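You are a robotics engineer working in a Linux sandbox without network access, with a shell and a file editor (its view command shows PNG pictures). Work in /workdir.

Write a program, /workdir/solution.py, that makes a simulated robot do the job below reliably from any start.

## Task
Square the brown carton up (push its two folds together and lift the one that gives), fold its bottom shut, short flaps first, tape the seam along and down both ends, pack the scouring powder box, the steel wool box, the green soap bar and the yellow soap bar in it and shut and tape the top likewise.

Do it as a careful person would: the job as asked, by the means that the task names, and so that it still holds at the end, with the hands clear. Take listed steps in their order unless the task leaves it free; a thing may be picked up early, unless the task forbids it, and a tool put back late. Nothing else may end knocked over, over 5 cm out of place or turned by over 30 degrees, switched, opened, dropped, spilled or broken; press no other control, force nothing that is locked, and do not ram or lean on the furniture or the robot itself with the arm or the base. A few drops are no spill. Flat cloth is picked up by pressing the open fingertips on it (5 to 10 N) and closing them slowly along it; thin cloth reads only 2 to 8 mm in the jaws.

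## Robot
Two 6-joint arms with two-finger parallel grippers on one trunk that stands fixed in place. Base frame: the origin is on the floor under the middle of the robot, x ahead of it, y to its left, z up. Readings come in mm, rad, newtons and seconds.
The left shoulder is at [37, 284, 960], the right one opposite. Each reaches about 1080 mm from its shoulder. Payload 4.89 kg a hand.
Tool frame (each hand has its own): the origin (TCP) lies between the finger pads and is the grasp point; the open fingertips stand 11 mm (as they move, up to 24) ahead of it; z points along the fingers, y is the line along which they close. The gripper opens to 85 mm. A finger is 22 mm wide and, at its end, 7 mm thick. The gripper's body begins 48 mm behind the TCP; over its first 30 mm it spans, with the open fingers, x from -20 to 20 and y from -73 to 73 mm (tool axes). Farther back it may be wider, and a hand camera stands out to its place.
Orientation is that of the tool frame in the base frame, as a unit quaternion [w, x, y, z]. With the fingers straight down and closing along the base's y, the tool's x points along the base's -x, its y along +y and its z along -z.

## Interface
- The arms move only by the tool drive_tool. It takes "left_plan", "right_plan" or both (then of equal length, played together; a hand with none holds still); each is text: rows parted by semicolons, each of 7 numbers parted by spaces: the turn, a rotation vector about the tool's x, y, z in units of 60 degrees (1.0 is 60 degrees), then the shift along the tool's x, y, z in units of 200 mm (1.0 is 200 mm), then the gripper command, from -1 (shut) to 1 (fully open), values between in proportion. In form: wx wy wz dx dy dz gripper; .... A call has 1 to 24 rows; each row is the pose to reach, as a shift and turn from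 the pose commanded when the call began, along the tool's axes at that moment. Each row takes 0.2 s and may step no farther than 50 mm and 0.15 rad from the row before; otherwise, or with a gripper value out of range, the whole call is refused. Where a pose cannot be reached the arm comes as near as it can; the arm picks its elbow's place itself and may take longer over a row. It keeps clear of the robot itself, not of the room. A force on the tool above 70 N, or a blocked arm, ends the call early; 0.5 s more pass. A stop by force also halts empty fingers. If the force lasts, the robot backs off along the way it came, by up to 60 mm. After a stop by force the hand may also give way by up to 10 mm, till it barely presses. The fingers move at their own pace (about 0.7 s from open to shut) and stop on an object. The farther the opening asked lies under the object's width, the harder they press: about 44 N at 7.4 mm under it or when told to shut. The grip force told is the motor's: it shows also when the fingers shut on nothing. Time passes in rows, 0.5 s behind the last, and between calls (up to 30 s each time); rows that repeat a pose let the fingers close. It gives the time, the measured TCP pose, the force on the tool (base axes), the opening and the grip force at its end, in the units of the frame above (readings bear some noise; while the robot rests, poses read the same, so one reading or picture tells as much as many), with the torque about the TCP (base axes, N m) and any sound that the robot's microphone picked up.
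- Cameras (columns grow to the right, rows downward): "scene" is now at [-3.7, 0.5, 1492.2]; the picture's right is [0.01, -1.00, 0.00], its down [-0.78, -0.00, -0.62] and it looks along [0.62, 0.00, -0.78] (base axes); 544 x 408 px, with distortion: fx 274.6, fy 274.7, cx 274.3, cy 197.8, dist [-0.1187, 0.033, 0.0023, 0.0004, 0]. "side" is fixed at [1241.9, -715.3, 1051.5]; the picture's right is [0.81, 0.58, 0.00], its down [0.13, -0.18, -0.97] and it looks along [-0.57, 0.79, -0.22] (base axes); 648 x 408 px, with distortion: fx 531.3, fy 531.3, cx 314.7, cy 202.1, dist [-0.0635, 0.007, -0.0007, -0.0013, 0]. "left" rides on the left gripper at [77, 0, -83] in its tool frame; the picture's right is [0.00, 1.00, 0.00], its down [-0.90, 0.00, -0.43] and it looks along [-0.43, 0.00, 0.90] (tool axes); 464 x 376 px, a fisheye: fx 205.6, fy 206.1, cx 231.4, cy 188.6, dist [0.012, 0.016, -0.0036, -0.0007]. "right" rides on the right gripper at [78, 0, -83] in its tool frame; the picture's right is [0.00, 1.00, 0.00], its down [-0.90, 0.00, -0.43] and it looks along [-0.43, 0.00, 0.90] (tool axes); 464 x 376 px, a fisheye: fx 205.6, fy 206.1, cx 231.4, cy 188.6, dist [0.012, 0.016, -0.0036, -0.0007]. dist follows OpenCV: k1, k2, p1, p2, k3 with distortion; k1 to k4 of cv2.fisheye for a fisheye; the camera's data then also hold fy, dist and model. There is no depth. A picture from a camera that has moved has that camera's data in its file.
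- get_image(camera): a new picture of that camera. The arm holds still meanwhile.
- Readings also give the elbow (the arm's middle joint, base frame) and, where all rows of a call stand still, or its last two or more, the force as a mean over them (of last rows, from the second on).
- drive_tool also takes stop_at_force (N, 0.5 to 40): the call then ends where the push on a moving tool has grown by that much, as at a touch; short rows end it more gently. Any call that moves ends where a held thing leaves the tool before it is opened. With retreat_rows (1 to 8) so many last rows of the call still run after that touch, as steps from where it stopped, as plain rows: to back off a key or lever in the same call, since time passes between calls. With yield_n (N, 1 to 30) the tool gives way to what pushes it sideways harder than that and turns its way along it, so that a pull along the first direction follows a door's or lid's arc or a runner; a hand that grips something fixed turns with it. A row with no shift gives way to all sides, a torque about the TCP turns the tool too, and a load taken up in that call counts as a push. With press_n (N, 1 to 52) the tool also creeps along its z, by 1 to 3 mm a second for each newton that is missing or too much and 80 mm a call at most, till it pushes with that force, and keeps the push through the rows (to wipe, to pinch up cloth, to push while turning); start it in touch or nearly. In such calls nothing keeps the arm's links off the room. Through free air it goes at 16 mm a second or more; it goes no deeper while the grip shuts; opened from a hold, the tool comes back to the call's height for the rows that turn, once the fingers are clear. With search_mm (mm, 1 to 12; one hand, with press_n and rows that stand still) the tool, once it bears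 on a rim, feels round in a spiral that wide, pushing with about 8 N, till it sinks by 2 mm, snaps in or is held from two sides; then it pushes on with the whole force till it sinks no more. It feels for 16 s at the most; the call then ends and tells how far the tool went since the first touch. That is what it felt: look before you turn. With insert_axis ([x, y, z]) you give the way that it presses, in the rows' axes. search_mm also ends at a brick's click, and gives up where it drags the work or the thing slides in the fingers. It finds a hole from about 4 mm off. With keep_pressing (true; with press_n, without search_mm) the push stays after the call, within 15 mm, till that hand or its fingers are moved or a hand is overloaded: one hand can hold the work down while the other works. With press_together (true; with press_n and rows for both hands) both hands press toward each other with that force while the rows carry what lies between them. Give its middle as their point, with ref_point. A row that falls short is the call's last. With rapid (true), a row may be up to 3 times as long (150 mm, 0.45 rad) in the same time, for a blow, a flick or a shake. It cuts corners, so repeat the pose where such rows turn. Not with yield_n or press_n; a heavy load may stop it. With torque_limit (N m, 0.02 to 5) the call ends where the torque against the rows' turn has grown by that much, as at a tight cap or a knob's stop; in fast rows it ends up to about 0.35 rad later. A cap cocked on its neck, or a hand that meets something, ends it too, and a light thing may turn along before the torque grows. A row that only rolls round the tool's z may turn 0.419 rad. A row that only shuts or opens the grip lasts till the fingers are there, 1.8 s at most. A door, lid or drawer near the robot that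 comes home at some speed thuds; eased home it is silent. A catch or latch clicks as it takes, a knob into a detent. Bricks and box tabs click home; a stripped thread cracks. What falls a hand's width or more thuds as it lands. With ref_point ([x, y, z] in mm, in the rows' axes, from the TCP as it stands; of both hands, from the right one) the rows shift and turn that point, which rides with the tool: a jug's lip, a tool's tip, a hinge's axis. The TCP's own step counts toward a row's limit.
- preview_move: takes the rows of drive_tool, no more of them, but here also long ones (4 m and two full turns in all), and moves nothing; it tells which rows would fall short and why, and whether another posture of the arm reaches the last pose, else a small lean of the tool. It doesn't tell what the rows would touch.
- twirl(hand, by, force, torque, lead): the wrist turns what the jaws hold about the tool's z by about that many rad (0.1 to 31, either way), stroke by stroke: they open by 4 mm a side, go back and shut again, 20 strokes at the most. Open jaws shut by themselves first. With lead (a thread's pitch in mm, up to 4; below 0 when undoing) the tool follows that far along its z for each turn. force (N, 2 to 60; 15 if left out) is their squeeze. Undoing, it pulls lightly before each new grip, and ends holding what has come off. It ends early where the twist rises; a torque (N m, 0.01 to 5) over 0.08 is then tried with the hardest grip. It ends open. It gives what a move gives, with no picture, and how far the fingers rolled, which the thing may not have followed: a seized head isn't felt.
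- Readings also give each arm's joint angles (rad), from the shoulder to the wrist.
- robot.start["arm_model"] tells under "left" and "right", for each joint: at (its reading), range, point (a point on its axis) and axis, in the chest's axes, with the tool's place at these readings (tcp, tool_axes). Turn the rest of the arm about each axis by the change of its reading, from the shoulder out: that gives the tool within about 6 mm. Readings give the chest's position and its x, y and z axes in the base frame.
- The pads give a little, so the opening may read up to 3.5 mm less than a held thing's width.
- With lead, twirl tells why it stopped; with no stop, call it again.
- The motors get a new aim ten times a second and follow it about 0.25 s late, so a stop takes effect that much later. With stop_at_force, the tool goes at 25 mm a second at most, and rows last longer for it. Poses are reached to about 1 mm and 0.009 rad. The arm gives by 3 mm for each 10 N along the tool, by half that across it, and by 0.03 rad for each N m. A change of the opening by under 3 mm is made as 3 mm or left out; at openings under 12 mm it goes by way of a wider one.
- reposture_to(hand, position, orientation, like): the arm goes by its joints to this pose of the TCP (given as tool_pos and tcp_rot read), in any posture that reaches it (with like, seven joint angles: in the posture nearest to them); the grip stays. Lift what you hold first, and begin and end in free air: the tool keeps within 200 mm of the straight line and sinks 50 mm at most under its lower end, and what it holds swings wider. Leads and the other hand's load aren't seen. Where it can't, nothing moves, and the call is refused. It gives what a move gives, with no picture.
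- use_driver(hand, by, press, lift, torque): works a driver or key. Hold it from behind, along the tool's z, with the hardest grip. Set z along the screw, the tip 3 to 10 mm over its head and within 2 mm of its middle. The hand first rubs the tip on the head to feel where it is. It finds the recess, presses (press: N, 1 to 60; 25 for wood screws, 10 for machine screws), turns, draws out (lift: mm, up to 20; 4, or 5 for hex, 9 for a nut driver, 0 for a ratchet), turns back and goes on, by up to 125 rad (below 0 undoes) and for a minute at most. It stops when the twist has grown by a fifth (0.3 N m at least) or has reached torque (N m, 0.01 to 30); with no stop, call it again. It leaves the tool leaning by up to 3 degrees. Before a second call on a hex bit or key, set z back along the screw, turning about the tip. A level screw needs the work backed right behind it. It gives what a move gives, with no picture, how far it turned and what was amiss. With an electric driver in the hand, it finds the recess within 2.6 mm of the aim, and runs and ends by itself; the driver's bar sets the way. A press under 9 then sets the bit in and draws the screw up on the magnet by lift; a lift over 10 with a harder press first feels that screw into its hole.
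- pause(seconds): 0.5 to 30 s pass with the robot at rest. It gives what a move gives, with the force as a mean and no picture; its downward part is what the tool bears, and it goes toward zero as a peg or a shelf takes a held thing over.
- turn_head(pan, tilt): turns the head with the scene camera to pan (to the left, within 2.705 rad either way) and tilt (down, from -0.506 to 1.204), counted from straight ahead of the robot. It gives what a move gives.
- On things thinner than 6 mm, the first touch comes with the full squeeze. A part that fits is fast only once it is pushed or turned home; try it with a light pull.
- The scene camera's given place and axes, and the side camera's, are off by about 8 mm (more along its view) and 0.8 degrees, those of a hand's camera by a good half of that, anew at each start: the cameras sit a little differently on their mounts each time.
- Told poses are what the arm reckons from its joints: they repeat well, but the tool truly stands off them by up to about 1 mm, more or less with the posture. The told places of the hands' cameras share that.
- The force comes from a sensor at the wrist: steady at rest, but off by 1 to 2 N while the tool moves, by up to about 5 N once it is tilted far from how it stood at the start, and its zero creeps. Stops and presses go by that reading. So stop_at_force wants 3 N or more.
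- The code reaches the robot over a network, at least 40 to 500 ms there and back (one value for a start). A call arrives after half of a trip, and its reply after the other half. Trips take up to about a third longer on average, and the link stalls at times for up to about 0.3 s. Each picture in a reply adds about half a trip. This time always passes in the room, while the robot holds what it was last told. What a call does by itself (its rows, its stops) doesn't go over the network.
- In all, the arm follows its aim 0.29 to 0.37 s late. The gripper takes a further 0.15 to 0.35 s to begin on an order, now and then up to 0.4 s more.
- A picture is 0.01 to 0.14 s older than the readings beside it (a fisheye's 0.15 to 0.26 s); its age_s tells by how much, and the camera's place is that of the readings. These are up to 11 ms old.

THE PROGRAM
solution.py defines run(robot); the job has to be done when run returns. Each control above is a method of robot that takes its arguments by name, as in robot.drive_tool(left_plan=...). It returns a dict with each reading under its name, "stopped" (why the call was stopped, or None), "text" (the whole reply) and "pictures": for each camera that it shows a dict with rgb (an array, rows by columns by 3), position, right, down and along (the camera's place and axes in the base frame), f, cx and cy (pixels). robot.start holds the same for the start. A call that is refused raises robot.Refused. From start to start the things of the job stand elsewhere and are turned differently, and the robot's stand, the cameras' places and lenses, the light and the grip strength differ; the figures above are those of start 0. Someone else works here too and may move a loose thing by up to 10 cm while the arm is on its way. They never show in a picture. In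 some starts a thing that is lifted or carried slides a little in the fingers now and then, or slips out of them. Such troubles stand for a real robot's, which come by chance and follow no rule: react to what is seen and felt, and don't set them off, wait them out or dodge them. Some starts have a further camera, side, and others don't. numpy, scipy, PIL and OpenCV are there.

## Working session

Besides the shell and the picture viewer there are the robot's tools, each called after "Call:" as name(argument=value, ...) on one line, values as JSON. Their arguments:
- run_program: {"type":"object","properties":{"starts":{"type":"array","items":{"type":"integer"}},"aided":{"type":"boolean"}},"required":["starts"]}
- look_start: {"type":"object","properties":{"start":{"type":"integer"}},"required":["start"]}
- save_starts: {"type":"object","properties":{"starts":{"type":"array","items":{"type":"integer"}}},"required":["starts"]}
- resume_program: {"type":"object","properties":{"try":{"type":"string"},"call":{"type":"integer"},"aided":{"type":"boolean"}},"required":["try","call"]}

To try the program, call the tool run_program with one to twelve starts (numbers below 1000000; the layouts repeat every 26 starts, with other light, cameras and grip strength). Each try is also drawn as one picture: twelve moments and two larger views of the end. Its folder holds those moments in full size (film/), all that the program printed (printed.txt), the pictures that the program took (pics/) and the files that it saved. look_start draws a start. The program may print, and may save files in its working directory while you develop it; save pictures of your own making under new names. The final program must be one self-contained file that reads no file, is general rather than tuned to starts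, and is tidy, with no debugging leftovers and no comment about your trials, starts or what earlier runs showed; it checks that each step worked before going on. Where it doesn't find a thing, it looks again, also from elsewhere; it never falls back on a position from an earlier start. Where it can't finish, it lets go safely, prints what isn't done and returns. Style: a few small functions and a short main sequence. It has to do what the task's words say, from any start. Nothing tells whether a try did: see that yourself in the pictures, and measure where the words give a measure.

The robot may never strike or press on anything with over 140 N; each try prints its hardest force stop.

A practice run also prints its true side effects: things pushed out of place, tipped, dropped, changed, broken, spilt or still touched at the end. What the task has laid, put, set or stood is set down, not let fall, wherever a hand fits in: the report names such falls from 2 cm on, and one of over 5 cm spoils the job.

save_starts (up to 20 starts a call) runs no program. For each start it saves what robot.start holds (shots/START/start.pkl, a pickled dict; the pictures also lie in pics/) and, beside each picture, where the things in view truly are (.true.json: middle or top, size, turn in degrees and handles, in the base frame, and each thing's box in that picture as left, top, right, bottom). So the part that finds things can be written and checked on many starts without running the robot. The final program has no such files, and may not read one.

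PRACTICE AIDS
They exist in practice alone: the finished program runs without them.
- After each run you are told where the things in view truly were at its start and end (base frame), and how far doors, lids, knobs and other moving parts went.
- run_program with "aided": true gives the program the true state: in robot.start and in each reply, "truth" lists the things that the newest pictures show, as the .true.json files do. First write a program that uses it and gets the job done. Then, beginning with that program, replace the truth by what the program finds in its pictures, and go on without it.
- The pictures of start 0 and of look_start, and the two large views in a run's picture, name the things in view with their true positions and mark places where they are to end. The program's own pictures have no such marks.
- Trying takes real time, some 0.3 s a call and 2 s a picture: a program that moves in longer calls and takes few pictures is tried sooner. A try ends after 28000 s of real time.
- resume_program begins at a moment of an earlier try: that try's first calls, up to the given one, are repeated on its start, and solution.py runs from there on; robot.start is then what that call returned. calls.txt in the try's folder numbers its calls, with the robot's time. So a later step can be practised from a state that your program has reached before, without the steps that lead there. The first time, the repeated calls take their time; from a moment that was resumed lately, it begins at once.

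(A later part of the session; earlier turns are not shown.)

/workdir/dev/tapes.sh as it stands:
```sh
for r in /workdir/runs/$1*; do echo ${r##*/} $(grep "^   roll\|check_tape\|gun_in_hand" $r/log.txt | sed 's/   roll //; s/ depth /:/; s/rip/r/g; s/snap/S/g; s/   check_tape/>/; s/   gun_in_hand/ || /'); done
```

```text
truly, at the start (base frame, mm): brown carton middle [707.0, 99.0, 742.0], turned -9.0 degrees; scouring powder box middle [354.0, 205.0, 763.0], turned 2.0 degrees; brown carton inside top [701.0, 54.0, 818.0], turned -9.0 degrees; steel wool box middle [454.0, 211.0, 762.0], turned 6.0 degrees; green soap bar middle [361.0, 82.0, 759.0], turned 5.0 degrees; yellow soap bar middle [461.0, 87.0, 759.0], turned 0.0 degrees; carton leaflet middle [817.0, 464.0, 873.0], turned 4.0 degrees; brown carton left top flap middle [685.0, 188.0, 748.0], turned to 0.0 degrees (shut 90.0, open 0.0); brown carton front top flap middle [721.0, 186.0, 742.0], turned to 0.0 degrees (shut 90.0, open 0.0); checked towel middle [439.0, 519.0, 765.0], its own corners [[345.0, 552.0, 741.0], [449.0, 509.0, 741.0], [544.0, 485.0, 741.0], [405.0, 601.0, 741.0]], 23% lying open; brown carton left bottom flap middle [660.0, 20.0, 748.0], turned to 0.0 degrees (shut 90.0, open 0.0); brown carton back top flap middle [869.0, 164.0, 751.0], turned to 0.0 degrees (shut 90.0, open 0.0); brown carton left wall middle [673.0, 104.0, 748.0], turned to 2.0 degrees (shut 90.0, open 0.0); brown carton front bottom flap middle [694.0, 11.0, 742.0], turned to 0.0 degrees (shut 90.0, open 0.0); brown carton right top flap middle [903.0, 155.0, 744.0], turned to -0.0 degrees (shut 90.0, open 0.0); brown carton back wall middle [856.0, 76.0, 751.0], turned to 178.0 degrees (shut 90.0, open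 0.0)
truly, at the end (base frame, mm): brown carton middle [639.0, 12.0, 792.0], turned 156.0 degrees; scouring powder box middle [705.0, 62.0, 766.0], turned -115.0 degrees; brown carton inside top [670.0, 82.0, 748.0], turned 156.0 degrees; steel wool box middle [617.0, 102.0, 765.0], turned 65.0 degrees; green soap bar middle [710.0, 60.0, 800.0], turned 66.0 degrees; yellow soap bar middle [619.0, 101.0, 798.0], turned -114.0 degrees; brown carton right top flap middle [602.0, 112.0, 839.0], turned to 90.0 degrees (shut 90.0, open 0.0); checked towel middle [439.0, 519.0, 765.0], its own corners [[345.0, 552.0, 741.0], [449.0, 509.0, 741.0], [544.0, 485.0, 741.0], [405.0, 601.0, 741.0]], 23% lying open; brown carton right wall middle [567.0, 128.0, 792.0], turned to 89.5 degrees (shut 90.0, open 0.0); blue tray middle [407.0, 146.0, 746.0], turned 3.0 degrees; brown carton back top flap middle [685.0, 118.0, 843.0], turned to 90.3 degrees (shut 90.0, open 0.0); brown carton front top flap middle [654.0, 47.0, 843.0], turned to 90.2 degrees (shut 90.0, open 0.0); brown carton back wall middle [700.0, 152.0, 792.0], turned to 90.5 degrees (shut 90.0, open 0.0); brown carton right bottom flap middle [602.0, 112.0, 745.0], turned to 89.7 degrees (shut 90.0, open 0.0)
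truly, parts that move: brown carton left top flap turns from 90 (shut) to 0 (open) degrees: 0 at the start, 0 to 92.5 on the way, 90 at the end; brown carton front top flap turns from 90 (shut) to 0 (open) degrees: 0 at the start, 0 to 90.3 on the way, 90.2 at the end; brown carton left bottom flap turns from 90 (shut) to 0 (open) degrees: 0 at the start, 0 to 98.3 on the way, 89.7 at the end; brown carton back top flap turns from 90 (shut) to 0 (open) degrees: 0 at the start, -0.9 to 90.5 on the way, 90.3 at the end; brown carton left wall turns from 90 (shut) to 0 (open) degrees: 2 at the start, 2 to 135 on the way, 89.5 at the end; brown carton front bottom flap turns from 90 (shut) to 0 (open) degrees: 0 at the start, 0 to 90.3 on the way, 90 at the end; brown carton right top flap turns from 90 (shut) to 0 (open) degrees: -0 at the start, -0 to 98.7 on the way, 90 at the end; brown carton back wall turns from 90 (shut) to 0 (open) degrees: 178 at the start, 45 to 178 on the way, 90.5 at the end
ALL DONE t=1069

start 90: the program ran to its end; ended at 1046 s after 442 calls; force stops 0; side effects: none; picture: runs/071_start90/film.png
truly, at the start (base frame, mm): brown carton middle [681.0, 145.0, 749.0], turned -10.0 degrees; scouring powder box middle [351.0, 204.0, 771.0], turned 4.0 degrees; brown carton inside top [674.0, 101.0, 826.0], turned -10.0 degrees; steel wool box middle [451.0, 213.0, 770.0], turned 8.0 degrees; green soap bar middle [363.0, 80.0, 767.0], turned 7.0 degrees; yellow soap bar middle [463.0, 90.0, 767.0], turned 2.0 degrees; carton leaflet middle [793.0, 474.0, 880.0], turned 5.0 degrees; checked towel middle [436.0, 523.0, 773.0], its own corners [[342.0, 554.0, 748.0], [446.0, 514.0, 748.0], [541.0, 492.0, 748.0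], [400.0, 605.0, 748.0]], 23% lying open; brown carton left bottom flap middle [633.0, 67.0, 756.0], turned to 0.0 degrees (shut 90.0, open 0.0); brown carton front bottom flap middle [667.0, 57.0, 749.0], turned to 0.0 degrees (shut 90.0, open 0.0); brown carton back bottom flap middle [814.0, 32.0, 758.0], turned to 0.0 degrees (shut 90.0, open 0.0); brown carton left top flap middle [661.0, 234.0, 756.0], turned to 0.0 degrees (shut 90.0, open 0.0); brown carton front top flap middle [696.0, 232.0, 749.0], turned to 0.0 degrees (shut 90.0, open 0.0); brown carton left wall middle [647.0, 150.0, 756.0], turned to 2.0 degrees (shut 90.0, open 0.0); brown carton right bottom flap middle [850.0, 30.0, 752.0], turned to -0.0 degrees (shut 90.0, open 0.0); brown carton back wall middle [829.0, 120.0, 758.0], turned to 178.0 degrees (shut 90.0, open 0.0)
truly, at the end (base frame, mm): brown carton middle [711.0, 166.0, 800.0], turned -25.0 degrees; scouring powder box middle [723.0, 73.0, 774.0], turned -115.0 degrees; brown carton inside top [679.0, 96.0, 755.0], turned -25.0 degrees; steel wool box middle [630.0, 119.0, 773.0], turned 64.0 degrees; green soap bar middle [722.0, 75.0, 808.0], turned 64.0 degrees; yellow soap bar middle [633.0, 118.0, 806.0], turned -115.0 degrees; brown carton left top flap middle [613.0, 127.0, 847.0], turned to 90.0 degrees (shut 90.0, open 0.0); brown carton left wall middle [578.0, 143.0, 800.0], turned to 89.6 degrees (shut 90.0, open 0.0); checked towel middle [436.0, 523.0, 773.0], its own corners [[342.0, 554.0, 748.0], [446.0, 514.0, 748.0], [541.0, 492.0, 748.0], [400.0, 605.0, 748.0]], 23% lying open; blue tray middle [407.0, 147.0, 754.0], turned 5.0 degrees; brown carton front top flap middle [695.0, 132.0, 850.0], turned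 to 90.3 degrees (shut 90.0, open 0.0); brown carton back top flap middle [664.0, 61.0, 850.0], turned to 90.2 degrees (shut 90.0, open 0.0); brown carton left bottom flap middle [613.0, 127.0, 753.0], turned to 89.7 degrees (shut 90.0, open 0.0)
truly, parts that move: brown carton left bottom flap turns from 90 (shut) to 0 (open) degrees: 0 at the start, 0 to 92.3 on the way, 89.7 at the end; brown carton front bottom flap turns from 90 (shut) to 0 (open) degrees: 0 at the start, -0.9 to 90.3 on the way, 90 at the end; brown carton back bottom flap turns from 90 (shut) to 0 (open) degrees: 0 at the start, 0 to 90.3 on the way, 90 at the end; brown carton left top flap turns from 90 (shut) to 0 (open) degrees: 0 at the start, 0 to 97.4 on the way, 90 at the end; brown carton front top flap turns from 90 (shut) to 0 (open) degrees: 0 at the start, 0 to 90.4 on the way, 90.3 at the end; brown carton left wall turns from 90 (shut) to 0 (open) degrees: 2 at the start, 2 to 135 on the way, 89.6 at the end; brown carton right bottom flap turns from 90 (shut) to 0 (open) degrees: -0 at the start, -0.1 to 96.3 on the way, 89.7 at the end; brown carton back wall turns from 90 (shut) to 0 (open) degrees: 178 at the start, 45 to 178 on the way, 90.4 at the end
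ALL DONE t=1046

start 92: the program ran to its end; ended at 1041 s after 435 calls; force stops 0; side effects: none; picture: runs/071_start92/film.png
truly, at the start (base frame, mm): brown carton middle [665.0, -32.0, 732.0], turned 28.0 degrees; scouring powder box middle [341.0, 31.0, 753.0], turned 2.0 degrees; brown carton inside top [687.0, -72.0, 809.0], turned 28.0 degrees; steel wool box middle [441.0, 36.0, 752.0], turned 6.0 degrees; green soap bar middle [347.0, -92.0, 749.0], turned 5.0 degrees; yellow soap bar middle [447.0, -88.0, 749.0], turned 0.0 degrees; brown carton left bottom flap middle [675.0, -124.0, 739.0], turned to 0.0 degrees (shut 90.0, open 0.0); brown carton front bottom flap middle [707.0, -111.0, 732.0], turned to 0.0 degrees (shut 90.0, open 0.0); brown carton left wall middle [634.0, -49.0, 739.0], turned to 2.0 degrees (shut 90.0, open 0.0); brown carton left top flap middle [594.0, 26.0, 739.0], turned to 0.0 degrees (shut 90.0, open 0.0); brown carton front top flap middle [623.0, 46.0, 732.0], turned to 0.0 degrees (shut 90.0, open 0.0); brown carton back top flap middle [755.0, 117.0, 741.0], turned to 0.0 degrees (shut 90.0, open 0.0); blue tray middle [394.0, -28.0, 737.0], turned 3.0 degrees; checked towel middle [467.0, 365.0, 756.0], its own corners [[378.0, 410.0, 731.0], [475.0, 354.0, 731.0], [566.0, 318.0, 731.0], [444.0, 452.0, 731.0]], 23% lying open; brown carton back wall middle [797.0, 39.0, 741.0], turned to 178.0 degrees (shut 90.0, open 0.0); carton leaflet middle [843.0, 296.0, 863.0], turned -9.0 degrees
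truly, at the end (base frame, mm): brown carton middle [681.0, -143.0, 783.0], turned 154.0 degrees; scouring powder box middle [754.0, -92.0, 756.0], turned -116.0 degrees; brown carton inside top [715.0, -75.0, 738.0], turned 154.0 degrees; steel wool box middle [662.0, -47.0, 756.0], turned -117.0 degrees; green soap bar middle [757.0, -97.0, 790.0], turned 63.0 degrees; yellow soap bar middle [667.0, -50.0, 788.0], turned -117.0 degrees; checked towel middle [467.0, 365.0, 756.0], its own corners [[378.0, 410.0, 731.0], [475.0, 354.0, 731.0], [566.0, 318.0, 731.0], [444.0, 452.0, 731.0]], 23% lying open
truly, parts that move: brown carton left bottom flap turns from 90 (shut) to 0 (open) degrees: 0 at the start, 0 to 97.4 on the way, 89.7 at the end; brown carton front bottom flap turns from 90 (shut) to 0 (open) degrees: 0 at the start, 0 to 90.3 on the way, 90 at the end; brown carton left wall turns from 90 (shut) to 0 (open) degrees: 2 at the start, 2 to 135 on the way, 89.4 at the end; brown carton left top flap turns from 90 (shut) to 0 (open) degrees: 0 at the start, 0 to 92 on the way, 90 at the end; brown carton front top flap turns from 90 (shut) to 0 (open) degrees: 0 at the start, 0 to 90.3 on the way, 90.2 at the end; brown carton back top flap turns from 90 (shut) to 0 (open) degrees: 0 at the start, -1.2 to 90.4 on the way, 90.3 at the end; brown carton back wall turns from 90 (shut) to 0 (open) degrees: 178 at the start, 45 to 178 on the way, 90.6 at the end; brown carton back bottom flap turns from 90 (shut) to 0 (open) degrees: 0 at the start, -0.1 to 90.4 on the way, 90 at the end
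ALL DONE t=1041

start 98: the program ran to its end; ended at 1046 s after 414 calls; force stops 0; side effects: none; picture: runs/071_start98/film.png
truly, at the start (base frame, mm): scouring powder box middle [940.0, 149.0, 766.0], turned -94.0 degrees; brown carton inside top [785.0, -209.0, 821.0], turned -65.0 degrees; steel wool box middle [935.0, 49.0, 765.0], turned -90.0 degrees; green soap bar middle [816.0, 155.0, 762.0], turned -91.0 degrees; yellow soap bar middle [811.0, 55.0, 762.0], turned -96.0 degrees; brown carton left bottom flap middle [734.0, -194.0, 751.0], turned to 0.0 degrees (shut 90.0, open 0.0); brown carton front bottom flap middle [745.0, -228.0, 745.0], turned to 0.0 degrees (shut 90.0, open 0.0); brown carton left wall middle [811.0, -158.0, 751.0], turned to 2.0 degrees (shut 90.0, open 0.0)
truly, at the end (base frame, mm): brown carton middle [749.0, -194.0, 795.0], turned 159.0 degrees; scouring powder box middle [814.0, -140.0, 769.0], turned -111.0 degrees; brown carton inside top [776.0, -122.0, 751.0], turned 159.0 degrees; steel wool box middle [715.0, -104.0, 768.0], turned 70.0 degrees; green soap bar middle [821.0, -141.0, 803.0], turned -111.0 degrees; yellow soap bar middle [720.0, -103.0, 801.0], turned 69.0 degrees
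truly, parts that move: brown carton left bottom flap turns from 90 (shut) to 0 (open) degrees: 0 at the start, 0 to 96.3 on the way, 89.7 at the end; brown carton front bottom flap turns from 90 (shut) to 0 (open) degrees: 0 at the start, 0 to 90.3 on the way, 90 at the end; brown carton left wall turns from 90 (shut) to 0 (open) degrees: 2 at the start, 2 to 135 on the way, 88.6 at the end; brown carton back bottom flap turns from 90 (shut) to 0 (open) degrees: 0 at the start, 0 to 90.3 on the way, 90 at the end; brown carton back wall turns from 90 (shut) to 0 (open) degrees: 178 at the start, 45 to 178 on the way, 91.4 at the end; brown carton back top flap turns from 90 (shut) to 0 (open) degrees: 0 at the start, -1.2 to 90.3 on the way, 90.3 at the end; brown carton front top flap turns from 90 (shut) to 0 (open) degrees: 0 at the start, 0 to 90.3 on the way, 89.9 at the end; brown carton left top flap turns from 90 (shut) to 0 (open) degrees: 0 at the start, 0 to 91.3 on the way, 89.9 at the end
ALL DONE t=1046

start 100: the program ran to its end; ended at 1179 s after 429 calls; force stops 0; side effects: none; picture: runs/071_start100/film.png
truly, at the start (base frame, mm): brown carton middle [747.0, -137.0, 740.0], turned -28.0 degrees; scouring powder box middle [583.0, 168.0, 761.0], turned -49.0 degrees; brown carton inside top [726.0, -176.0, 817.0], turned -28.0 degrees; steel wool box middle [651.0, 94.0, 760.0], turned -45.0 degrees; green soap bar middle [491.0, 85.0, 757.0], turned -46.0 degrees; yellow soap bar middle [559.0, 11.0, 757.0], turned -51.0 degrees; blue tray middle [571.0, 89.0, 745.0], turned -48.0 degrees; brown carton left bottom flap middle [676.0, -195.0, 746.0], turned to 0.0 degrees (shut 90.0, open 0.0); brown carton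 front bottom flap middle [705.0, -215.0, 740.0], turned to 0.0 degrees (shut 90.0, open 0.0); checked towel middle [855.0, 305.0, 763.0], its own corners [[819.0, 397.0, 739.0], [854.0, 291.0, 739.0], [898.0, 203.0, 739.0], [896.0, 384.0, 739.0]], 23% lying open; brown carton left wall middle [716.0, -120.0, 746.0], turned to 2.0 degrees (shut 90.0, open 0.0); brown carton back bottom flap middle [837.0, -286.0, 749.0], turned to 0.0 degrees (shut 90.0, open 0.0); brown carton left top flap middle [756.0, -45.0, 746.0], turned to 0.0 degrees (shut 90.0, open 0.0); brown carton right bottom flap middle [870.0, -299.0, 742.0], turned to -0.0 degrees (shut 90.0, open 0.0); brown carton front top flap middle [789.0, -58.0, 740.0], turned to 0.0 degrees (shut 90.0, open 0.0); brown carton back wall middle [879.0, -207.0, 749.0], turned to 178.0 degrees (shut 90.0, open 0.0)
truly, at the end (base frame, mm): brown carton middle [683.0, -223.0, 790.0], turned 155.0 degrees; scouring powder box middle [756.0, -175.0, 764.0], turned -115.0 degrees; brown carton inside top [715.0, -153.0, 746.0], turned 155.0 degrees; steel wool box middle [667.0, -130.0, 763.0], turned 64.0 degrees; green soap bar middle [762.0, -176.0, 798.0], turned -114.0 degrees; yellow soap bar middle [672.0, -133.0, 796.0], turned 65.0 degrees; brown carton front top flap middle [699.0, -188.0, 841.0], turned to 90.3 degrees (shut 90.0, open 0.0); brown carton right top flap middle [647.0, -121.0, 837.0], turned to 90.0 degrees (shut 90.0, open 0.0); blue tray middle [571.0, 89.0, 745.0], turned -48.0 degrees
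truly, parts that move: brown carton left bottom flap turns from 90 (shut) to 0 (open) degrees: 0 at the start, 0 to 98.3 on the way, 89.7 at the end; brown carton front bottom flap turns from 90 (shut) to 0 (open) degrees: 0 at the start, 0 to 90.3 on the way, 90 at the end; brown carton left wall turns from 90 (shut) to 0 (open) degrees: 2 at the start, 2 to 135 on the way, 88.8 at the end; brown carton back bottom flap turns from 90 (shut) to 0 (open) degrees: 0 at the start, -0.1 to 90.4 on the way, 90 at the end; brown carton left top flap turns from 90 (shut) to 0 (open) degrees: 0 at the start, 0 to 92.7 on the way, 89.9 at the end; brown carton right bottom flap turns from 90 (shut) to 0 (open) degrees: -0 at the start, -0 to 92.9 on the way, 89.7 at the end; brown carton front top flap turns from 90 (shut) to 0 (open) degrees: 0 at the start, 0 to 90.3 on the way, 90.3 at the end; brown carton back wall turns from 90 (shut) to 0 (open) degrees: 178 at the start, 45 to 178 on the way, 91.2 at the end
ALL DONE t=1179
```

```bash
cd /workdir && wc -l src/*.py && awk 'length>120 {print FILENAME": "FNR}' src/*.py; bash dev/tapes.sh 071; ls runs | tail -30
```

```text
  123 src/a_geo.py
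  198 src/b_vis.py
  182 src/c_things.py
  136 src/d_arm.py
  164 src/e_bot.py
  126 src/f_poses.py
  185 src/g_plan.py
  118 src/h_look.py
  142 src/i_square.py
  125 src/j_gun.py
  119 src/j_seal.py
   91 src/k_pack.py
   64 src/z_main.py
 1773 total
071_start100 || [0.7 1.6] rrr:19.5 rrr:3.3 rrrrr:4.2 rrr:4.7 > rrrS || [1.2 0.8] rrr:15.0 rrr:3.2 rrrrr:4.8 rrr:5.1 > rrrS
071_start104 || [4.1 0.8] rr:26.5 rrr:5.0 rrrrr:6.0 rrr:12.1 > rrrS || [2.4 1. ] rrr:20.5 rrr:1.1 rrrrrr:4.2 rrr:10.0 > rrrS
071_start117 || [3. 1.1] rrr:18.0 rrr:1.3 rrrrr:4.6 rrr:5.6 > rrrS || [3.9 0.8] rrr:16.1 rrr:0.6 rrrrr:5.1 rrr:7.6 > rrrS
071_start80 || [10.8 7.6] rrr:18.3 rrr:-2.1 rrrrr:0.8 rrr:1.8 > rrrS || [2.9 0.8] rrr:15.3 rrr:3.8 rrrrr:4.0 rrr:5.2 > rrrS
071_start82 || [1.8 0.9] rr:24.3 rr:-1.8 rrrrr:1.3 rrr:9.3 > rrrS || [2. 0.1] rrr:20.8 rrr:-0.5 rrrrr:2.6 rrr:9.6 > rrrS
071_start83 || [2. 1.4] rrr:23.8 rrr:0.1 rrrrr:5.4 rrr:11.5 > rrrS || [2.2 1.2] rrr:18.2 rrr:0.4 rrrrr:5.1 rrr:8.0 > rrrS, r, S, rS
071_start85 || [1.2 1. ] rrr:25.2 rrr:2.2 rrrrrr:3.8 rrr:10.4 > rrrS || [2.1 1.1] rrr:18.9 rrr:0.6 rrrrr:3.5 rrr:9.6 > rrrS
071_start86 || [4.3 0.9] rrr:16.2 rrr:2.8 rrrrr:6.2 rr:5.6 > rrS || [2.3 0.3] rr:14.3 rrr:2.9 rrrrr:4.0 rrr:3.0 > rrrS
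071_start90 || [ 7.5 12.7] rrr:19.6 rrr:-0.0 rrrrr:3.9 rrr:8.0 > rrrS || [ 4.8 11.7] rrr:18.5 rrr:1.2 rrrrr:4.1 rrr:8.6 > rrrS, r, S, r, S, r, S, rS
071_start92 || [4.9 0.7] rrr:24.9 rrr:1.2 rrrrr:5.0 rrr:9.1 > rrrS || [3.2 0.5] rrr:18.1 rrr:1.4 rrrrr:4.1 rrr:8.8 > rrrS, r, S, r, S, rS
071_start95 || [5.5 2.1] rr:29.2 rrr:2.6 rrrrr:5.6 rrr:13.1 > rrrS || [4.9 3.5] rrr:20.2 rrr:1.0 rrrrrr:3.5 rrrS, r:10.7 > rrrS, rS, r, S
071_start98 || [2.9 1.8] rr:23.5 rr:3.0 rrrrr:1.8 rrr:6.7 > rrrS || [3.5 5.6] rrr:17.2 rrr:1.8 rrrrr:2.2 rrr:6.6 > rrrS
064_start77
065_start71
066_start71
067_start68
068_start68
069_start102
069_start78
069_start79
069_start81
069_start84
069_start87
069_start88
069_start89
069_start93
069_start96
069_start97
069_start99
070_start84
071_start100
071_start104
071_start117
071_start80
071_start82
071_start83
071_start85
071_start86
071_start90
071_start92
071_start95
071_start98
```

```bash
cd /workdir && cat src/a_geo.py src/b_vis.py src/c_things.py
```

```text
"""Erects a flat carton, tapes its bottom, packs four goods in it and tapes its top.

Lengths are in mm and angles in degrees, except for joint angles. Poses are 4 x 4 matrices.
"""
import collections
import contextlib
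import functools
import itertools

import cv2
import numpy as np
from numpy.linalg import inv, norm
from scipy.ndimage import gaussian_filter1d
from scipy.spatial.transform import Rotation

# ---------------------------------------------------------------- geometry

X, Y, Z = np.eye(3)


def first(pair):
    return pair[0]


def sind(angle):
    return np.sin(np.radians(angle))


def cosd(angle):
    return np.cos(np.radians(angle))


def dot(a, b):
    return np.sum(a * b, -1)


def unit(v):
    return np.asarray(v, float) / (norm(v, axis=-1, keepdims=True) + 1e-12)


def shift(*offset):
    T = np.eye(4)
    T[:3, 3] = np.ravel(offset)
    return T


def turn(axis, angle, about=(0, 0, 0)):
    T = np.eye(4)
    T[:3, :3] = cv2.Rodrigues(unit(axis) * np.radians(angle))[0]
    T[:3, 3] = about - T[:3, :3] @ about
    return T


def pose(place, z, x):
    """The frame at a place with the given z axis and an x axis as near to x as can be."""
    z, y = unit(z), unit(np.cross(z, x))
    T = shift(place)
    T[:3, :3] = np.transpose([np.cross(y, z), y, z])
    return T


def level(x, y, z, yaw):
    return shift(x, y, z) @ turn(Z, yaw)


def levels(rows, z):
    """Level frames at a height for rows of x, y and yaw."""
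    return np.array([level(x, y, z, yaw) for x, y, yaw in rows])


def yaw_of(T):
    return np.degrees(np.arctan2(T[..., 1, 0], T[..., 0, 0]))


def at(T, points):
    return np.asarray(points, float) @ T[:3, :3].T + T[:3, 3]


def rotvec(T):
    return Rotation.from_matrix(T[:3, :3]).as_rotvec()


def gap(A, B):
    """Distance and angle between two poses."""
    return norm(A[:3, 3] - B[:3, 3]), np.degrees(norm(rotvec(inv(A) @ B)))


def close(A, B, distance, angle):
    return max(np.divide(gap(A, B), (distance, angle))) < 1


def between(A, B, share):
    T = shift(A[:3, 3] + share * (B[:3, 3] - A[:3, 3]))
    T[:3, :3] = A[:3, :3] @ cv2.Rodrigues(share * rotvec(inv(A) @ B))[0]
    return T


def plate(corner, one, other):
    return np.asarray(corner, float) + np.array([[0, 0], [1, 0], [1, 1], [0, 1]]) @ np.array([one, other])


def disc(x, y, z, radius):
    return np.array([(x + radius * cosd(a), y + radius * sind(a), z) for a in range(0, 360, 20)])


def block(low, high):
    """The top and the four sides of a box."""
    a, b, c = np.diag(np.subtract(high, low))
    return [plate(high, -a, -b), plate(low, a, c), plate(low, b, c), plate(high, -a, -c), plate(high, -b, -c)]


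def search(merit, mean, spread, rounds=6, count=150):
    """Looks for the numbers with the highest merit by ever narrower sampling; gives merit and numbers."""
    random = np.random.default_rng(0)
    best, root = np.array([mean], float), np.diag(spread)
    for _ in range(rounds):
        tries = np.vstack([best, best[:3].mean(0) + random.standard_normal((count, len(spread))) @ root.T])
        merits = merit(tries)
        best = tries[np.argsort(-merits)[:count // 10]]
        root = np.linalg.cholesky(0.8 * np.atleast_2d(np.cov(best.T)) + 0.2 * root @ root.T)
    return merits.max(), best[0]


# ---------------------------------------------------------------- pictures


def ramp(value, low, high):
    return np.clip((value - low) / (high - low), 0, 1)


def white_balanced(rgb):
    """A picture without its colour cast, which shows in its lightest and in its darkest parts."""
    pixels = rgb[abs(rgb.max(-1) - 0.5) < 0.47]
    lightest = pixels[pixels.min(1) >= np.percentile(pixels.min(1), 97)]
    darkest = pixels[pixels.max(1) <= np.percentile(pixels.max(1), 10)]
    cast = np.sqrt(lightest.mean(0) * darkest.mean(0))
    return np.minimum(rgb * cast.max() / cast, 1)


class Picture:
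    """A camera picture that can be read at points of the room."""

    def __init__(self, data, correction=(0, 0, 0)):
        self.data = data
        self.axes = np.array([data['right'], data['down'], data['along']])
        self.eye = data['position'] + correction @ self.axes
        self.rgb = white_balanced(cv2.GaussianBlur(np.asarray(data['rgb'], np.float32), (0, 0), 0.6) / 255)

    def project(self, points):
        ray = (points - self.eye) @ self.axes.T
        k, across = self.data['dist'], norm(ray[..., :2], axis=-1) + 1e-9
        off = np.arctan2(across, ray[..., 2])
        if self.data['model'] == 'fisheye':
            scale = off * np.polyval([*k[::-1], 1], off ** 2) / across
            x, y = ray[..., 0] * scale, ray[..., 1] * scale
            seen = off < 1.09
        else:
            a, b = (ray[..., i] / np.maximum(ray[..., 2], 1) for i in (0, 1))
            r2 = a * a + b * b
            scale = np.polyval([k[4], k[1], k[0], 1], r2)
            x = a * scale + 2 * k[2] * a * b + k[3] * (r2 + 2 * a * a)
            y = b * scale + 2 * k[3] * a * b + k[2] * (r2 + 2 * b * b)
            seen = off < 1.05
        pixel = np.stack([self.data['cx'] + self.data['f'] * x, self.data['cy'] + self.data['fy'] * y], -1)
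        return np.where(seen[..., None], pixel, -9).astype(np.float32)

    def colours(self, points):
        """Colours at a two-dimensional array of points; NaN outside the picture."""
        return cv2.remap(self.rgb, self.project(points), None, cv2.INTER_LINEAR, borderValue=(np.nan,) * 3)


def hsv(colours):
    return np.moveaxis(cv2.cvtColor(np.nan_to_num(colours), cv2.COLOR_RGB2HSV), -1, 0)


def tint(hue, width, saturation):
    """A measure from 0 to 1 of how well colours have a hue and at least a saturation."""
    def likeness(colours):
        h, s, v = hsv(colours)
        off = abs((h - hue + 180) % 360 - 180) - 10 * ramp(v, 0.88, 0.98)  # overexposure shifts hues
        return ramp(off / width, 1.4, 0.6) * ramp(s - saturation, -0.08, 0.08) * ramp(v, 0.06, 0.14)
    return likeness


RED, AMBER, BLUE, BROWN = tint(0, 11, 0.5), tint(33, 12, 0.56), tint(216, 16, 0.36), tint(32, 20, 0.22)


def dark(colours):
    return ramp(hsv(colours)[2], 0.55, 0.3)


def robot_grey(colours):
    _, s, v = hsv(colours)
    return ramp(v, 0.3, 0.2) * ramp(s * v, 0.09, 0.05)


def card(colours):
    """Brown that is lighter and fuller than most of the brown in view, which is the table's."""
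    _, s, v = hsv(colours)
    brown = BROWN(colours)
    common = brown >= min(0.5, brown.max())
    return brown * ramp(s / (np.median(s[common]) + 0.01) + v / (np.median(v[common]) + 0.01), 1.9, 2.4)


def white(colours):
    _, s, v = hsv(colours)
    return ramp(s, 0.3, 0.18) * ramp(v, 0.4, 0.6)


def steel(colours):
    return 0.8 * ramp(hsv(colours)[1], 0.25, 0.12) * (1 - robot_grey(colours))


CELL = 4
GROUND = np.stack(np.meshgrid(np.arange(100, 1900, CELL), np.arange(-1100, 1000, CELL), 0, indexing='ij'), -1)[:, :, 0]


def spot(pictures, height, patches, yaws, near=(800, 0), within=800):
    """Finds a level pattern of patches (likeness, outline, weight); gives its score and x, y, yaw."""
    reach = int(max(norm(outline[:, :2], axis=1).max() for _, outline, _ in patches) / CELL) + 2
    i, j = np.nonzero(norm(GROUND[..., :2] - near[:2], axis=-1) < within + reach * CELL)
    ground = GROUND[i.min():i.max(), j.min():j.max()]
    allowed = norm(ground[..., :2] - near[:2], axis=-1) < within
    views = [picture.colours(ground + height * Z) for picture in pictures]
    weights = [1 - robot_grey(view) for view in views]
    maps = {like: np.float32(sum(like(v) * w for v, w in zip(views, weights)) / np.maximum(sum(weights), 0.5))
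            for like, _, _ in patches}
    best = (-np.inf, None)
    for yaw in yaws:
        kernels = {like: 0 for like in maps}
        for like, outline, weight in patches:
            corners = np.int32((at(turn(Z, yaw), outline)[:, 1::-1] / CELL + reach) * 16)
            mask = cv2.fillPoly(np.zeros((2 * reach + 1,) * 2, np.float32), [corners], 1, shift=4)
            kernels[like] += mask * weight / mask.sum()
        score = sum(cv2.filter2D(maps[like], -1, kernels[like], borderType=cv2.BORDER_CONSTANT) for like in maps)
        score *= allowed
        if score.max() > best[0]:
            best = (score.max(), np.array([*ground.reshape(-1, 3)[score.argmax(), :2], yaw], float))
    return best


def point_counts(faces, pitch):
    return np.concatenate([1 + norm(face - np.roll(face, -1, 0), axis=1) // pitch for face in faces]).astype(int)


def edge_points(faces, counts):
    """Points along the faces' edges, the edges' directions and the middles of their faces."""
    starts, ends = np.vstack(faces), np.vstack([np.roll(face, -1, 0) for face in faces])
    middles = np.vstack([face * 0 + face.mean(0) for face in faces])
    edge = np.repeat(np.arange(len(starts)), counts)
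    share = np.concatenate([(np.arange(n) + 0.5) / n for n in counts])[:, None]
    return starts[edge] + share * (ends - starts)[edge], (ends - starts)[edge], middles[edge]


def hidden(points, eye, faces):
    """Which points lie behind one of the faces."""
    result = np.zeros(len(points), bool)
    for face in faces:
        normal = unit(np.cross(face[1] - face[0], face[2] - face[1]))
        behind = (points - face[0]) @ normal * np.sign((eye - face[0]) @ normal) < -1
        sides = (points - eye) @ unit(np.cross(face - eye, np.roll(face, -1, 0) - eye)).T
        result |= behind & ((sides > 0.3).all(1) | (sides < -0.3).all(1))
    return result


OFFSETS = np.arange(-90, 91) * 0.0025


def edge_profiles(picture, points, normals, like, contrast):
    """For each edge point, how much each offset along its outward normal looks like that edge."""
    reach = norm(points - picture.eye, axis=1)[:, None, None] * OFFSETS[:, None]
    colours = picture.colours(points[:, None] + normals[:, None] * reach)
    inner, outer = np.roll(colours, 3, 1), np.roll(colours, -3, 1)
    change = np.log((inner + 0.05) / (outer + 0.05))
    light = change.mean(-1, keepdims=True)
    step = np.tanh(3 * abs(light[..., 0]) + 6 * norm(change - light, axis=-1))
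    profiles = np.nan_to_num(like(inner) * (contrast * step + (1 - contrast) * (1 - like(outer))))
    profiles[:, :4] = profiles[:, -4:] = 0
    return profiles


def fit(pictures, shape, guess, spread, like, contrast=0.0, pitch=8):
    """Adjusts the numbers of shape(*numbers), a list of faces, till its edges lie on the pictures' edges.

    Gives the mean edge score and the numbers.
    """
    numbers, spread = np.array(guess, float), np.array(spread, float)
    draws = np.random.default_rng(0).standard_normal((8, 600, len(numbers)))
    counts = point_counts(shape(*numbers), pitch)
    for scale in (1, 0.4, 0.12):
        faces = shape(*numbers)
        points, ways, middles = edge_points(faces, counts)
        slopes = np.stack([edge_points(shape(*numbers + 0.01 * d), counts)[0] - points for d in np.diag(spread)], -1)
        profiles, gains = [], []
        for picture in pictures:
            ray = points - picture.eye
            normals = unit(np.cross(ray, ways))
            normals *= np.sign(np.sum(normals * (points - middles), 1, keepdims=True))
            seen = ~hidden(points + 2.5 * unit(middles - points), picture.eye, faces)
            seen &= np.isfinite(picture.colours(points[None])[0, :, 0])
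            if seen.any():
                profiles.append(edge_profiles(picture, points[seen], normals[seen], like, contrast))
                gains.append(np.einsum('mi,mik->mk', normals / norm(ray, axis=1, keepdims=True), slopes)[seen])
        if not profiles:
            return 0.0, numbers
        profiles, gains = np.vstack(profiles), np.vstack(gains) * 100 / 0.0025
        mean, root = np.zeros(len(numbers)), scale * np.eye(len(numbers))
        for draw in draws:
            tries = mean + draw @ root.T
            blurred = gaussian_filter1d(profiles, 0.7 + 0.2 * np.median(norm(gains @ root, axis=1)), axis=1)
            index = np.clip(np.rint(tries @ gains.T).astype(int) + 90, 0, 180)
            score = blurred[np.arange(len(gains)), index].mean(1)
            score -= 0.002 * np.sum(((numbers - guess) / spread + tries) ** 2, 1)
            best = tries[np.argsort(-score)[:40]]
            mean = best.mean(0)
            root = np.linalg.cholesky(np.atleast_2d(np.cov(best.T)) + 0.08 * root @ root.T)
        numbers += mean * spread
    index = np.clip(np.rint(gains @ mean).astype(int) + 90, 2, 178)
    return np.max([profiles[np.arange(len(gains)), index + d] for d in (-2, 0, 2)], 0).mean(), numbers


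# ---------------------------------------------------------------- what the things look like

PADS = [face for side in (43.2, -43.2) for face in (
    np.array([(x, side, z) for x, z in ((11, -25.3), (11, 6.7), (8, 11), (-8, 11), (-11, 6.7), (-11, -25.3))]),
    plate((11, side, -25.3), (0, 0.16 * side, 0), (0, 0, 32)))]

GOODS = {'scouring powder box': ((22, 9, 0.44), (100, 55, 38)),
         'steel wool box': ((268, 22, 0.26), (80, 55, 36)),
         'green soap bar': ((144, 34, 0.26), (85, 52, 30)),
         'yellow soap bar': ((62, 18, 0.34), (85, 52, 30))}
TABLE, TRAY, FLAT = (1200, 800, 0), (210, 260, 13), (370, 253, 8)
LEAFLET = plate((-210, 0, 0), (420, 0, 0), (0, 124, 265))
TRAY_FLOOR = 4

# The tape gun lies on its side plate; x points to its head, z is up.
HUB, ROLLER, NECK = np.array([(36, 7, 53.5), (141.5, -50.5, 29), (-20, -19, 29)])
HANDLE = block((-152, -29, 14), (-27, -9, 44))
GUN = HANDLE + [disc(*HUB, 37)]

# Its skin, as rings of points that stand for like areas: colour, points, outward normals.
RING = disc(0, 0, 0, 1)
GUN_SKIN = ([(RED, (x, -19, 29) + RING[:, ::-1] * (0, 11, 16), RING[:, ::-1]) for x in range(-148, -30, 16)]
            + [(like, HUB + radius * RING, Z) for like, radius in ((RED, 15), (RED, 30), (AMBER, 42), (AMBER, 50))]
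            + [(AMBER, HUB - down * Z + 54 * RING, RING) for down in range(3, 48, 7)]
            + [(AMBER, ROLLER + up * Z + 12 * RING, RING) for up in (-14, 14)]
            + [(AMBER, (36, 7, 4) + 46 * RING[1:8], -Z)]
            + [(steel, disc(x, -8 - x / 5, 0, 30 - x / 6), -Z) for x in (-20, 15, 50, 85)])

# The erected carton's frame lies amid its walls; x runs along its seams, z toward its top.
OUTSIDE = np.array([114, 79, 52.5])
TUBE, OPEN_BOX, SHUT_BOX = ((-OUTSIDE - bottom * Z, OUTSIDE + top * Z) for bottom, top in ((74, 74), (0, 74), (0, 0)))
LYING, UPSIDE_DOWN = turn(X, -90), turn(X, 180)

COVERS = {'robot': [((-200, -560, 650), (170, 560, 800)), ((-10, -490, 800), (130, 490, 1020)),
                    ((-110, -45, 800), (10, 45, 1420)), ((-150, -100, 1450), (60, 100, 1650))],
          'table': [((-600, -400, -60), (600, 400, 0))],
          'clutter, wall and shelf': [((-600, 130, 0), (600, 400, 65)), ((-1500, 400, -700), (1500, 600, 1500)),
                                      ((-600, 60, 715), (900, 420, 1500))],
          'leaflet': [((-210, 0, 0), (210, 100, 297))],
          'tray': [((-105, -130, 0), (105, 130, 15))],
          'flat carton': [((0, -127, 0), (370, 127, 12)), ((370, -65, 0), (410, 65, 12))],
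          'gun': [((-20, -62, 0), (154, 62, 58)), ((-153, -30, 0), (-20, -8, 46))],
          **{name: [((-a / 2, -b / 2, 0), (a / 2, b / 2, c))] for name, (_, (a, b, c)) in GOODS.items()}}


def rectangle(length, width, z=0):
    return plate((-length / 2, -width / 2, z), (length, 0, 0), (0, width, 0))


def box(size):
    return block((-size[0] / 2, -size[1] / 2, 0), (size[0] / 2, size[1] / 2, size[2]))


def patch(like, length, width, margin):
    """The pattern of a rectangle that has a look which its surroundings lack."""
    share = length * width / ((length + 2 * margin) * (width + 2 * margin))
    return [(like, rectangle(length, width), 1 / (1 - share)),
            (like, rectangle(length + 2 * margin, width + 2 * margin), -1 / (1 - share))]


def best_fit(pictures, shape, guess, spread, like, **options):
    """The best of several fits from guesses round the given one."""
    guesses = guess + np.random.default_rng(1).standard_normal((5, len(guess))) * spread * 0.8
    return max((fit(pictures, shape, g, spread, like, **options) for g in [guess, *guesses]), key=first)


def camera_correction(picture, tool):
    """How far a hand camera truly sits from its told place, in its own axes, judged by the open finger pads."""
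    score, offset = best_fit([picture], lambda *offset: [at(tool @ shift(offset), face) for face in PADS],
                             np.zeros(3), (4, 4, 5), dark, contrast=1, pitch=2)
    return score, picture.axes @ tool[:3, :3] @ -offset


def settle(pictures, faces, height, guess, spread, like, **options):
    """Fits the faces of a rigid thing that stands at a height; gives the edge score and its frame."""
    score, (x, y, yaw) = best_fit(pictures, lambda x, y, yaw: [at(level(x, y, height, yaw), f) for f in faces],
                                  guess, spread, like, **options)
    return score, level(x, y, height, yaw)


def find_table(pictures, table):
    _, guess = spot(pictures, table, patch(BROWN, *TABLE[:2], 60), range(0, 180, 3), (950, 0), 700)
    return settle(pictures, [rectangle(*TABLE)], table, guess, (20, 20, 2), BROWN, contrast=0.5, pitch=25)


def find_leaflet(pictures, table):
    foot = [(white, plate((-205, 0, 0), (410, 0, 0), (0, 20, 0)), 1),
            (BROWN, plate((-250, -30, 0), (500, 0, 0), (0, 22, 0)), 1)]
    _, guess = spot(pictures, table[2, 3] + 5, foot, range(0, 360, 4), table[:3, 3], 280)
    return settle(pictures, [LEAFLET], table[2, 3], guess, (25, 25, 4), white, contrast=0.7, pitch=15)


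def find_tray(pictures, height, near, within):
    _, guess = spot(pictures, height + 8, patch(BLUE, *TRAY[:2], 25), range(0, 180, 6), near, within)
    return settle(pictures, [rectangle(*TRAY)], height, guess, (12, 12, 5), BLUE)


def find_flat_carton(pictures, height, near, within):
    """The flat carton's frame has its origin on fold A, the one nearer to the slots, and x toward fold C."""
    _, guess = spot(pictures, height + 8, patch(card, *FLAT[:2], 25), range(0, 180, 5), near, within)
    score, middle = settle(pictures, [rectangle(*FLAT)], height, guess, (14, 14, 5), BROWN, contrast=1)

    def slots(frame):
        across = [[(150 + d, y, 9) for d in range(-14, 15)] for y in (*range(-115, -55, 4), *range(58, 118, 4))]
        light = np.vstack([picture.colours(at(frame, across)).mean(-1) for picture in pictures])
        return np.nansum(np.minimum(1 - light.min(1) / np.minimum(light[:, 0], light[:, -1]), 0.4))

    return score, max((middle @ turn(Z, a) @ shift(-FLAT[0] / 2, 0, 0) for a in (0, 180)), key=slots)


def find_gun(pictures, height, near, within):
    pattern = [(RED, disc(*HUB, 32), 0.5), (AMBER, disc(*HUB, 54), 0.5), (AMBER, disc(*HUB, 37), -0.25),
               (RED, plate((-150, -36, 0), (120, 0, 0), (0, 34, 0)), 0.5)]
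    _, guess = spot(pictures, height + 50, pattern, range(0, 360, 8), near, within)
    return settle(pictures, GUN, height, guess, (10, 10, 8), RED, pitch=4)


def grounded(attitude):
    """The frame of the gun, raised or lowered till it rests on z = 0."""
    return shift(-min(at(attitude, points)[:, 2].min() for _, points, _ in GUN_SKIN) * Z) @ attitude


def find_fallen_gun(pictures, height, near, within):
    """Finds the gun on whichever of its four sides it rests, by where the colours of its skin show."""
    def merit(rest, rows):
        T, total = np.swapaxes(levels(rows, height) @ rest, 1, 2)[..., :3], 0
        for picture, (like, points, normals) in itertools.product(pictures, GUN_SKIN):
            points, normals = points @ T[:, :3] + T[:, 3:], np.atleast_2d(normals) @ T[:, :3]
            facing = np.maximum(dot(normals, unit(picture.eye - points)), 0)
            total += np.mean(facing * (like(picture.colours(points)) - 0.4), 1) / len(pictures)
        return total

    pattern, found = [(RED, plate((-130, -17, 0), 120 * X, 34 * Y), 1), (AMBER, disc(60, 0, 0, 60), 1)], []
    _, (x, y, yaw) = spot(pictures, height + 40, pattern, range(0, 360, 15), near, within)
    for (pitch, roll), turned in itertools.product(((0, 0), (-1, 180), (-21.5, -90), (-6, 90)), range(0, 360, 90)):
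        rest = grounded(turn(Y, pitch) @ turn(X, roll) @ shift(-NECK))
        score, row = search(functools.partial(merit, rest), (x, y, yaw + turned), (35, 35, 25), 10)
        found.append((score, levels([row], height)[0] @ rest))
    return max(found, key=first)


def find_good(name, pictures, height, near, within):
    """A good has a coloured wrapper with a white label on top; what shows none of its colour scores low."""
    (hue, width, saturation), size = GOODS[name]
    colour, top = tint(hue, width, saturation), np.array(size[:2])

    def wrapper(colours):
        return np.maximum(tint(hue, width, 0.6 * saturation)(colours), white(colours) * ramp(hsv(colours)[2], 0.7, 0.9))

    pattern = 3 * patch(colour, *top + 10, 30) + patch(wrapper, *top, 12) + [(white, rectangle(*top - 16), 0.7)]
    _, guess = spot(pictures, height + TRAY_FLOOR + size[2], pattern, range(0, 180, 10), near, within)
    score, frame = settle(pictures, box(size), height + TRAY_FLOOR, guess, (8, 8, 8), wrapper, contrast=0.7, pitch=4)
    inside = at(frame, np.random.default_rng(0).uniform(*COVERS[name][0], (1, 400, 3)))
    coloured = max(colour(picture.colours(inside)).mean() for picture in pictures)
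    return score * np.interp(coloured, [0, 0.04], [0.4, 1]), frame


def carton_faces(frame, extent, corner=90, thickness=4):
    """The walls with their open flaps, and the ends that are shut; corner is the angle at fold A."""
    slant, both = turn(Z, -corner), 2 * thickness / (1 + abs(cosd(corner)))
    along, across = 220 * X + both * at(slant, Y), 150 * at(slant, X) - both * Y
    low, high = (plate(end[2] * Z - (along + across) / 2, along, across) for end in extent)
    walls = [np.array([low[i - 1], low[i], high[i], high[i - 1]]) for i in range(4)]
    return [at(frame, face) for face in walls + [end for end in (low, high) if abs(end[0, 2]) == OUTSIDE[2]]]


def rested(frame, extent, height, corner=90):
    """The frame of the carton, raised or lowered till its lowest point is at a height."""
    return shift(0, 0, height - np.min(carton_faces(frame, extent, corner), (0, 1))[2]) @ frame


def find_carton(pictures, height, guess, extent, corner, doubt):
    """Fits the carton on the side that the guess rests on; doubt is how far place and corner may be off."""
    def frame(x, y, yaw, corner):
        return rested(shift(x, y, 0) @ turn(Z, yaw, guess[:3, 3]) @ guess, extent, height, corner)

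    score, numbers = best_fit(pictures, lambda *numbers: carton_faces(frame(*numbers), extent, numbers[3], 1.5),
                              np.array([0, 0, 0, corner]), (doubt[0], doubt[0], doubt[0] / 3, doubt[1]),
                              BROWN, contrast=1)
    return score, frame(*numbers), numbers[3]
```

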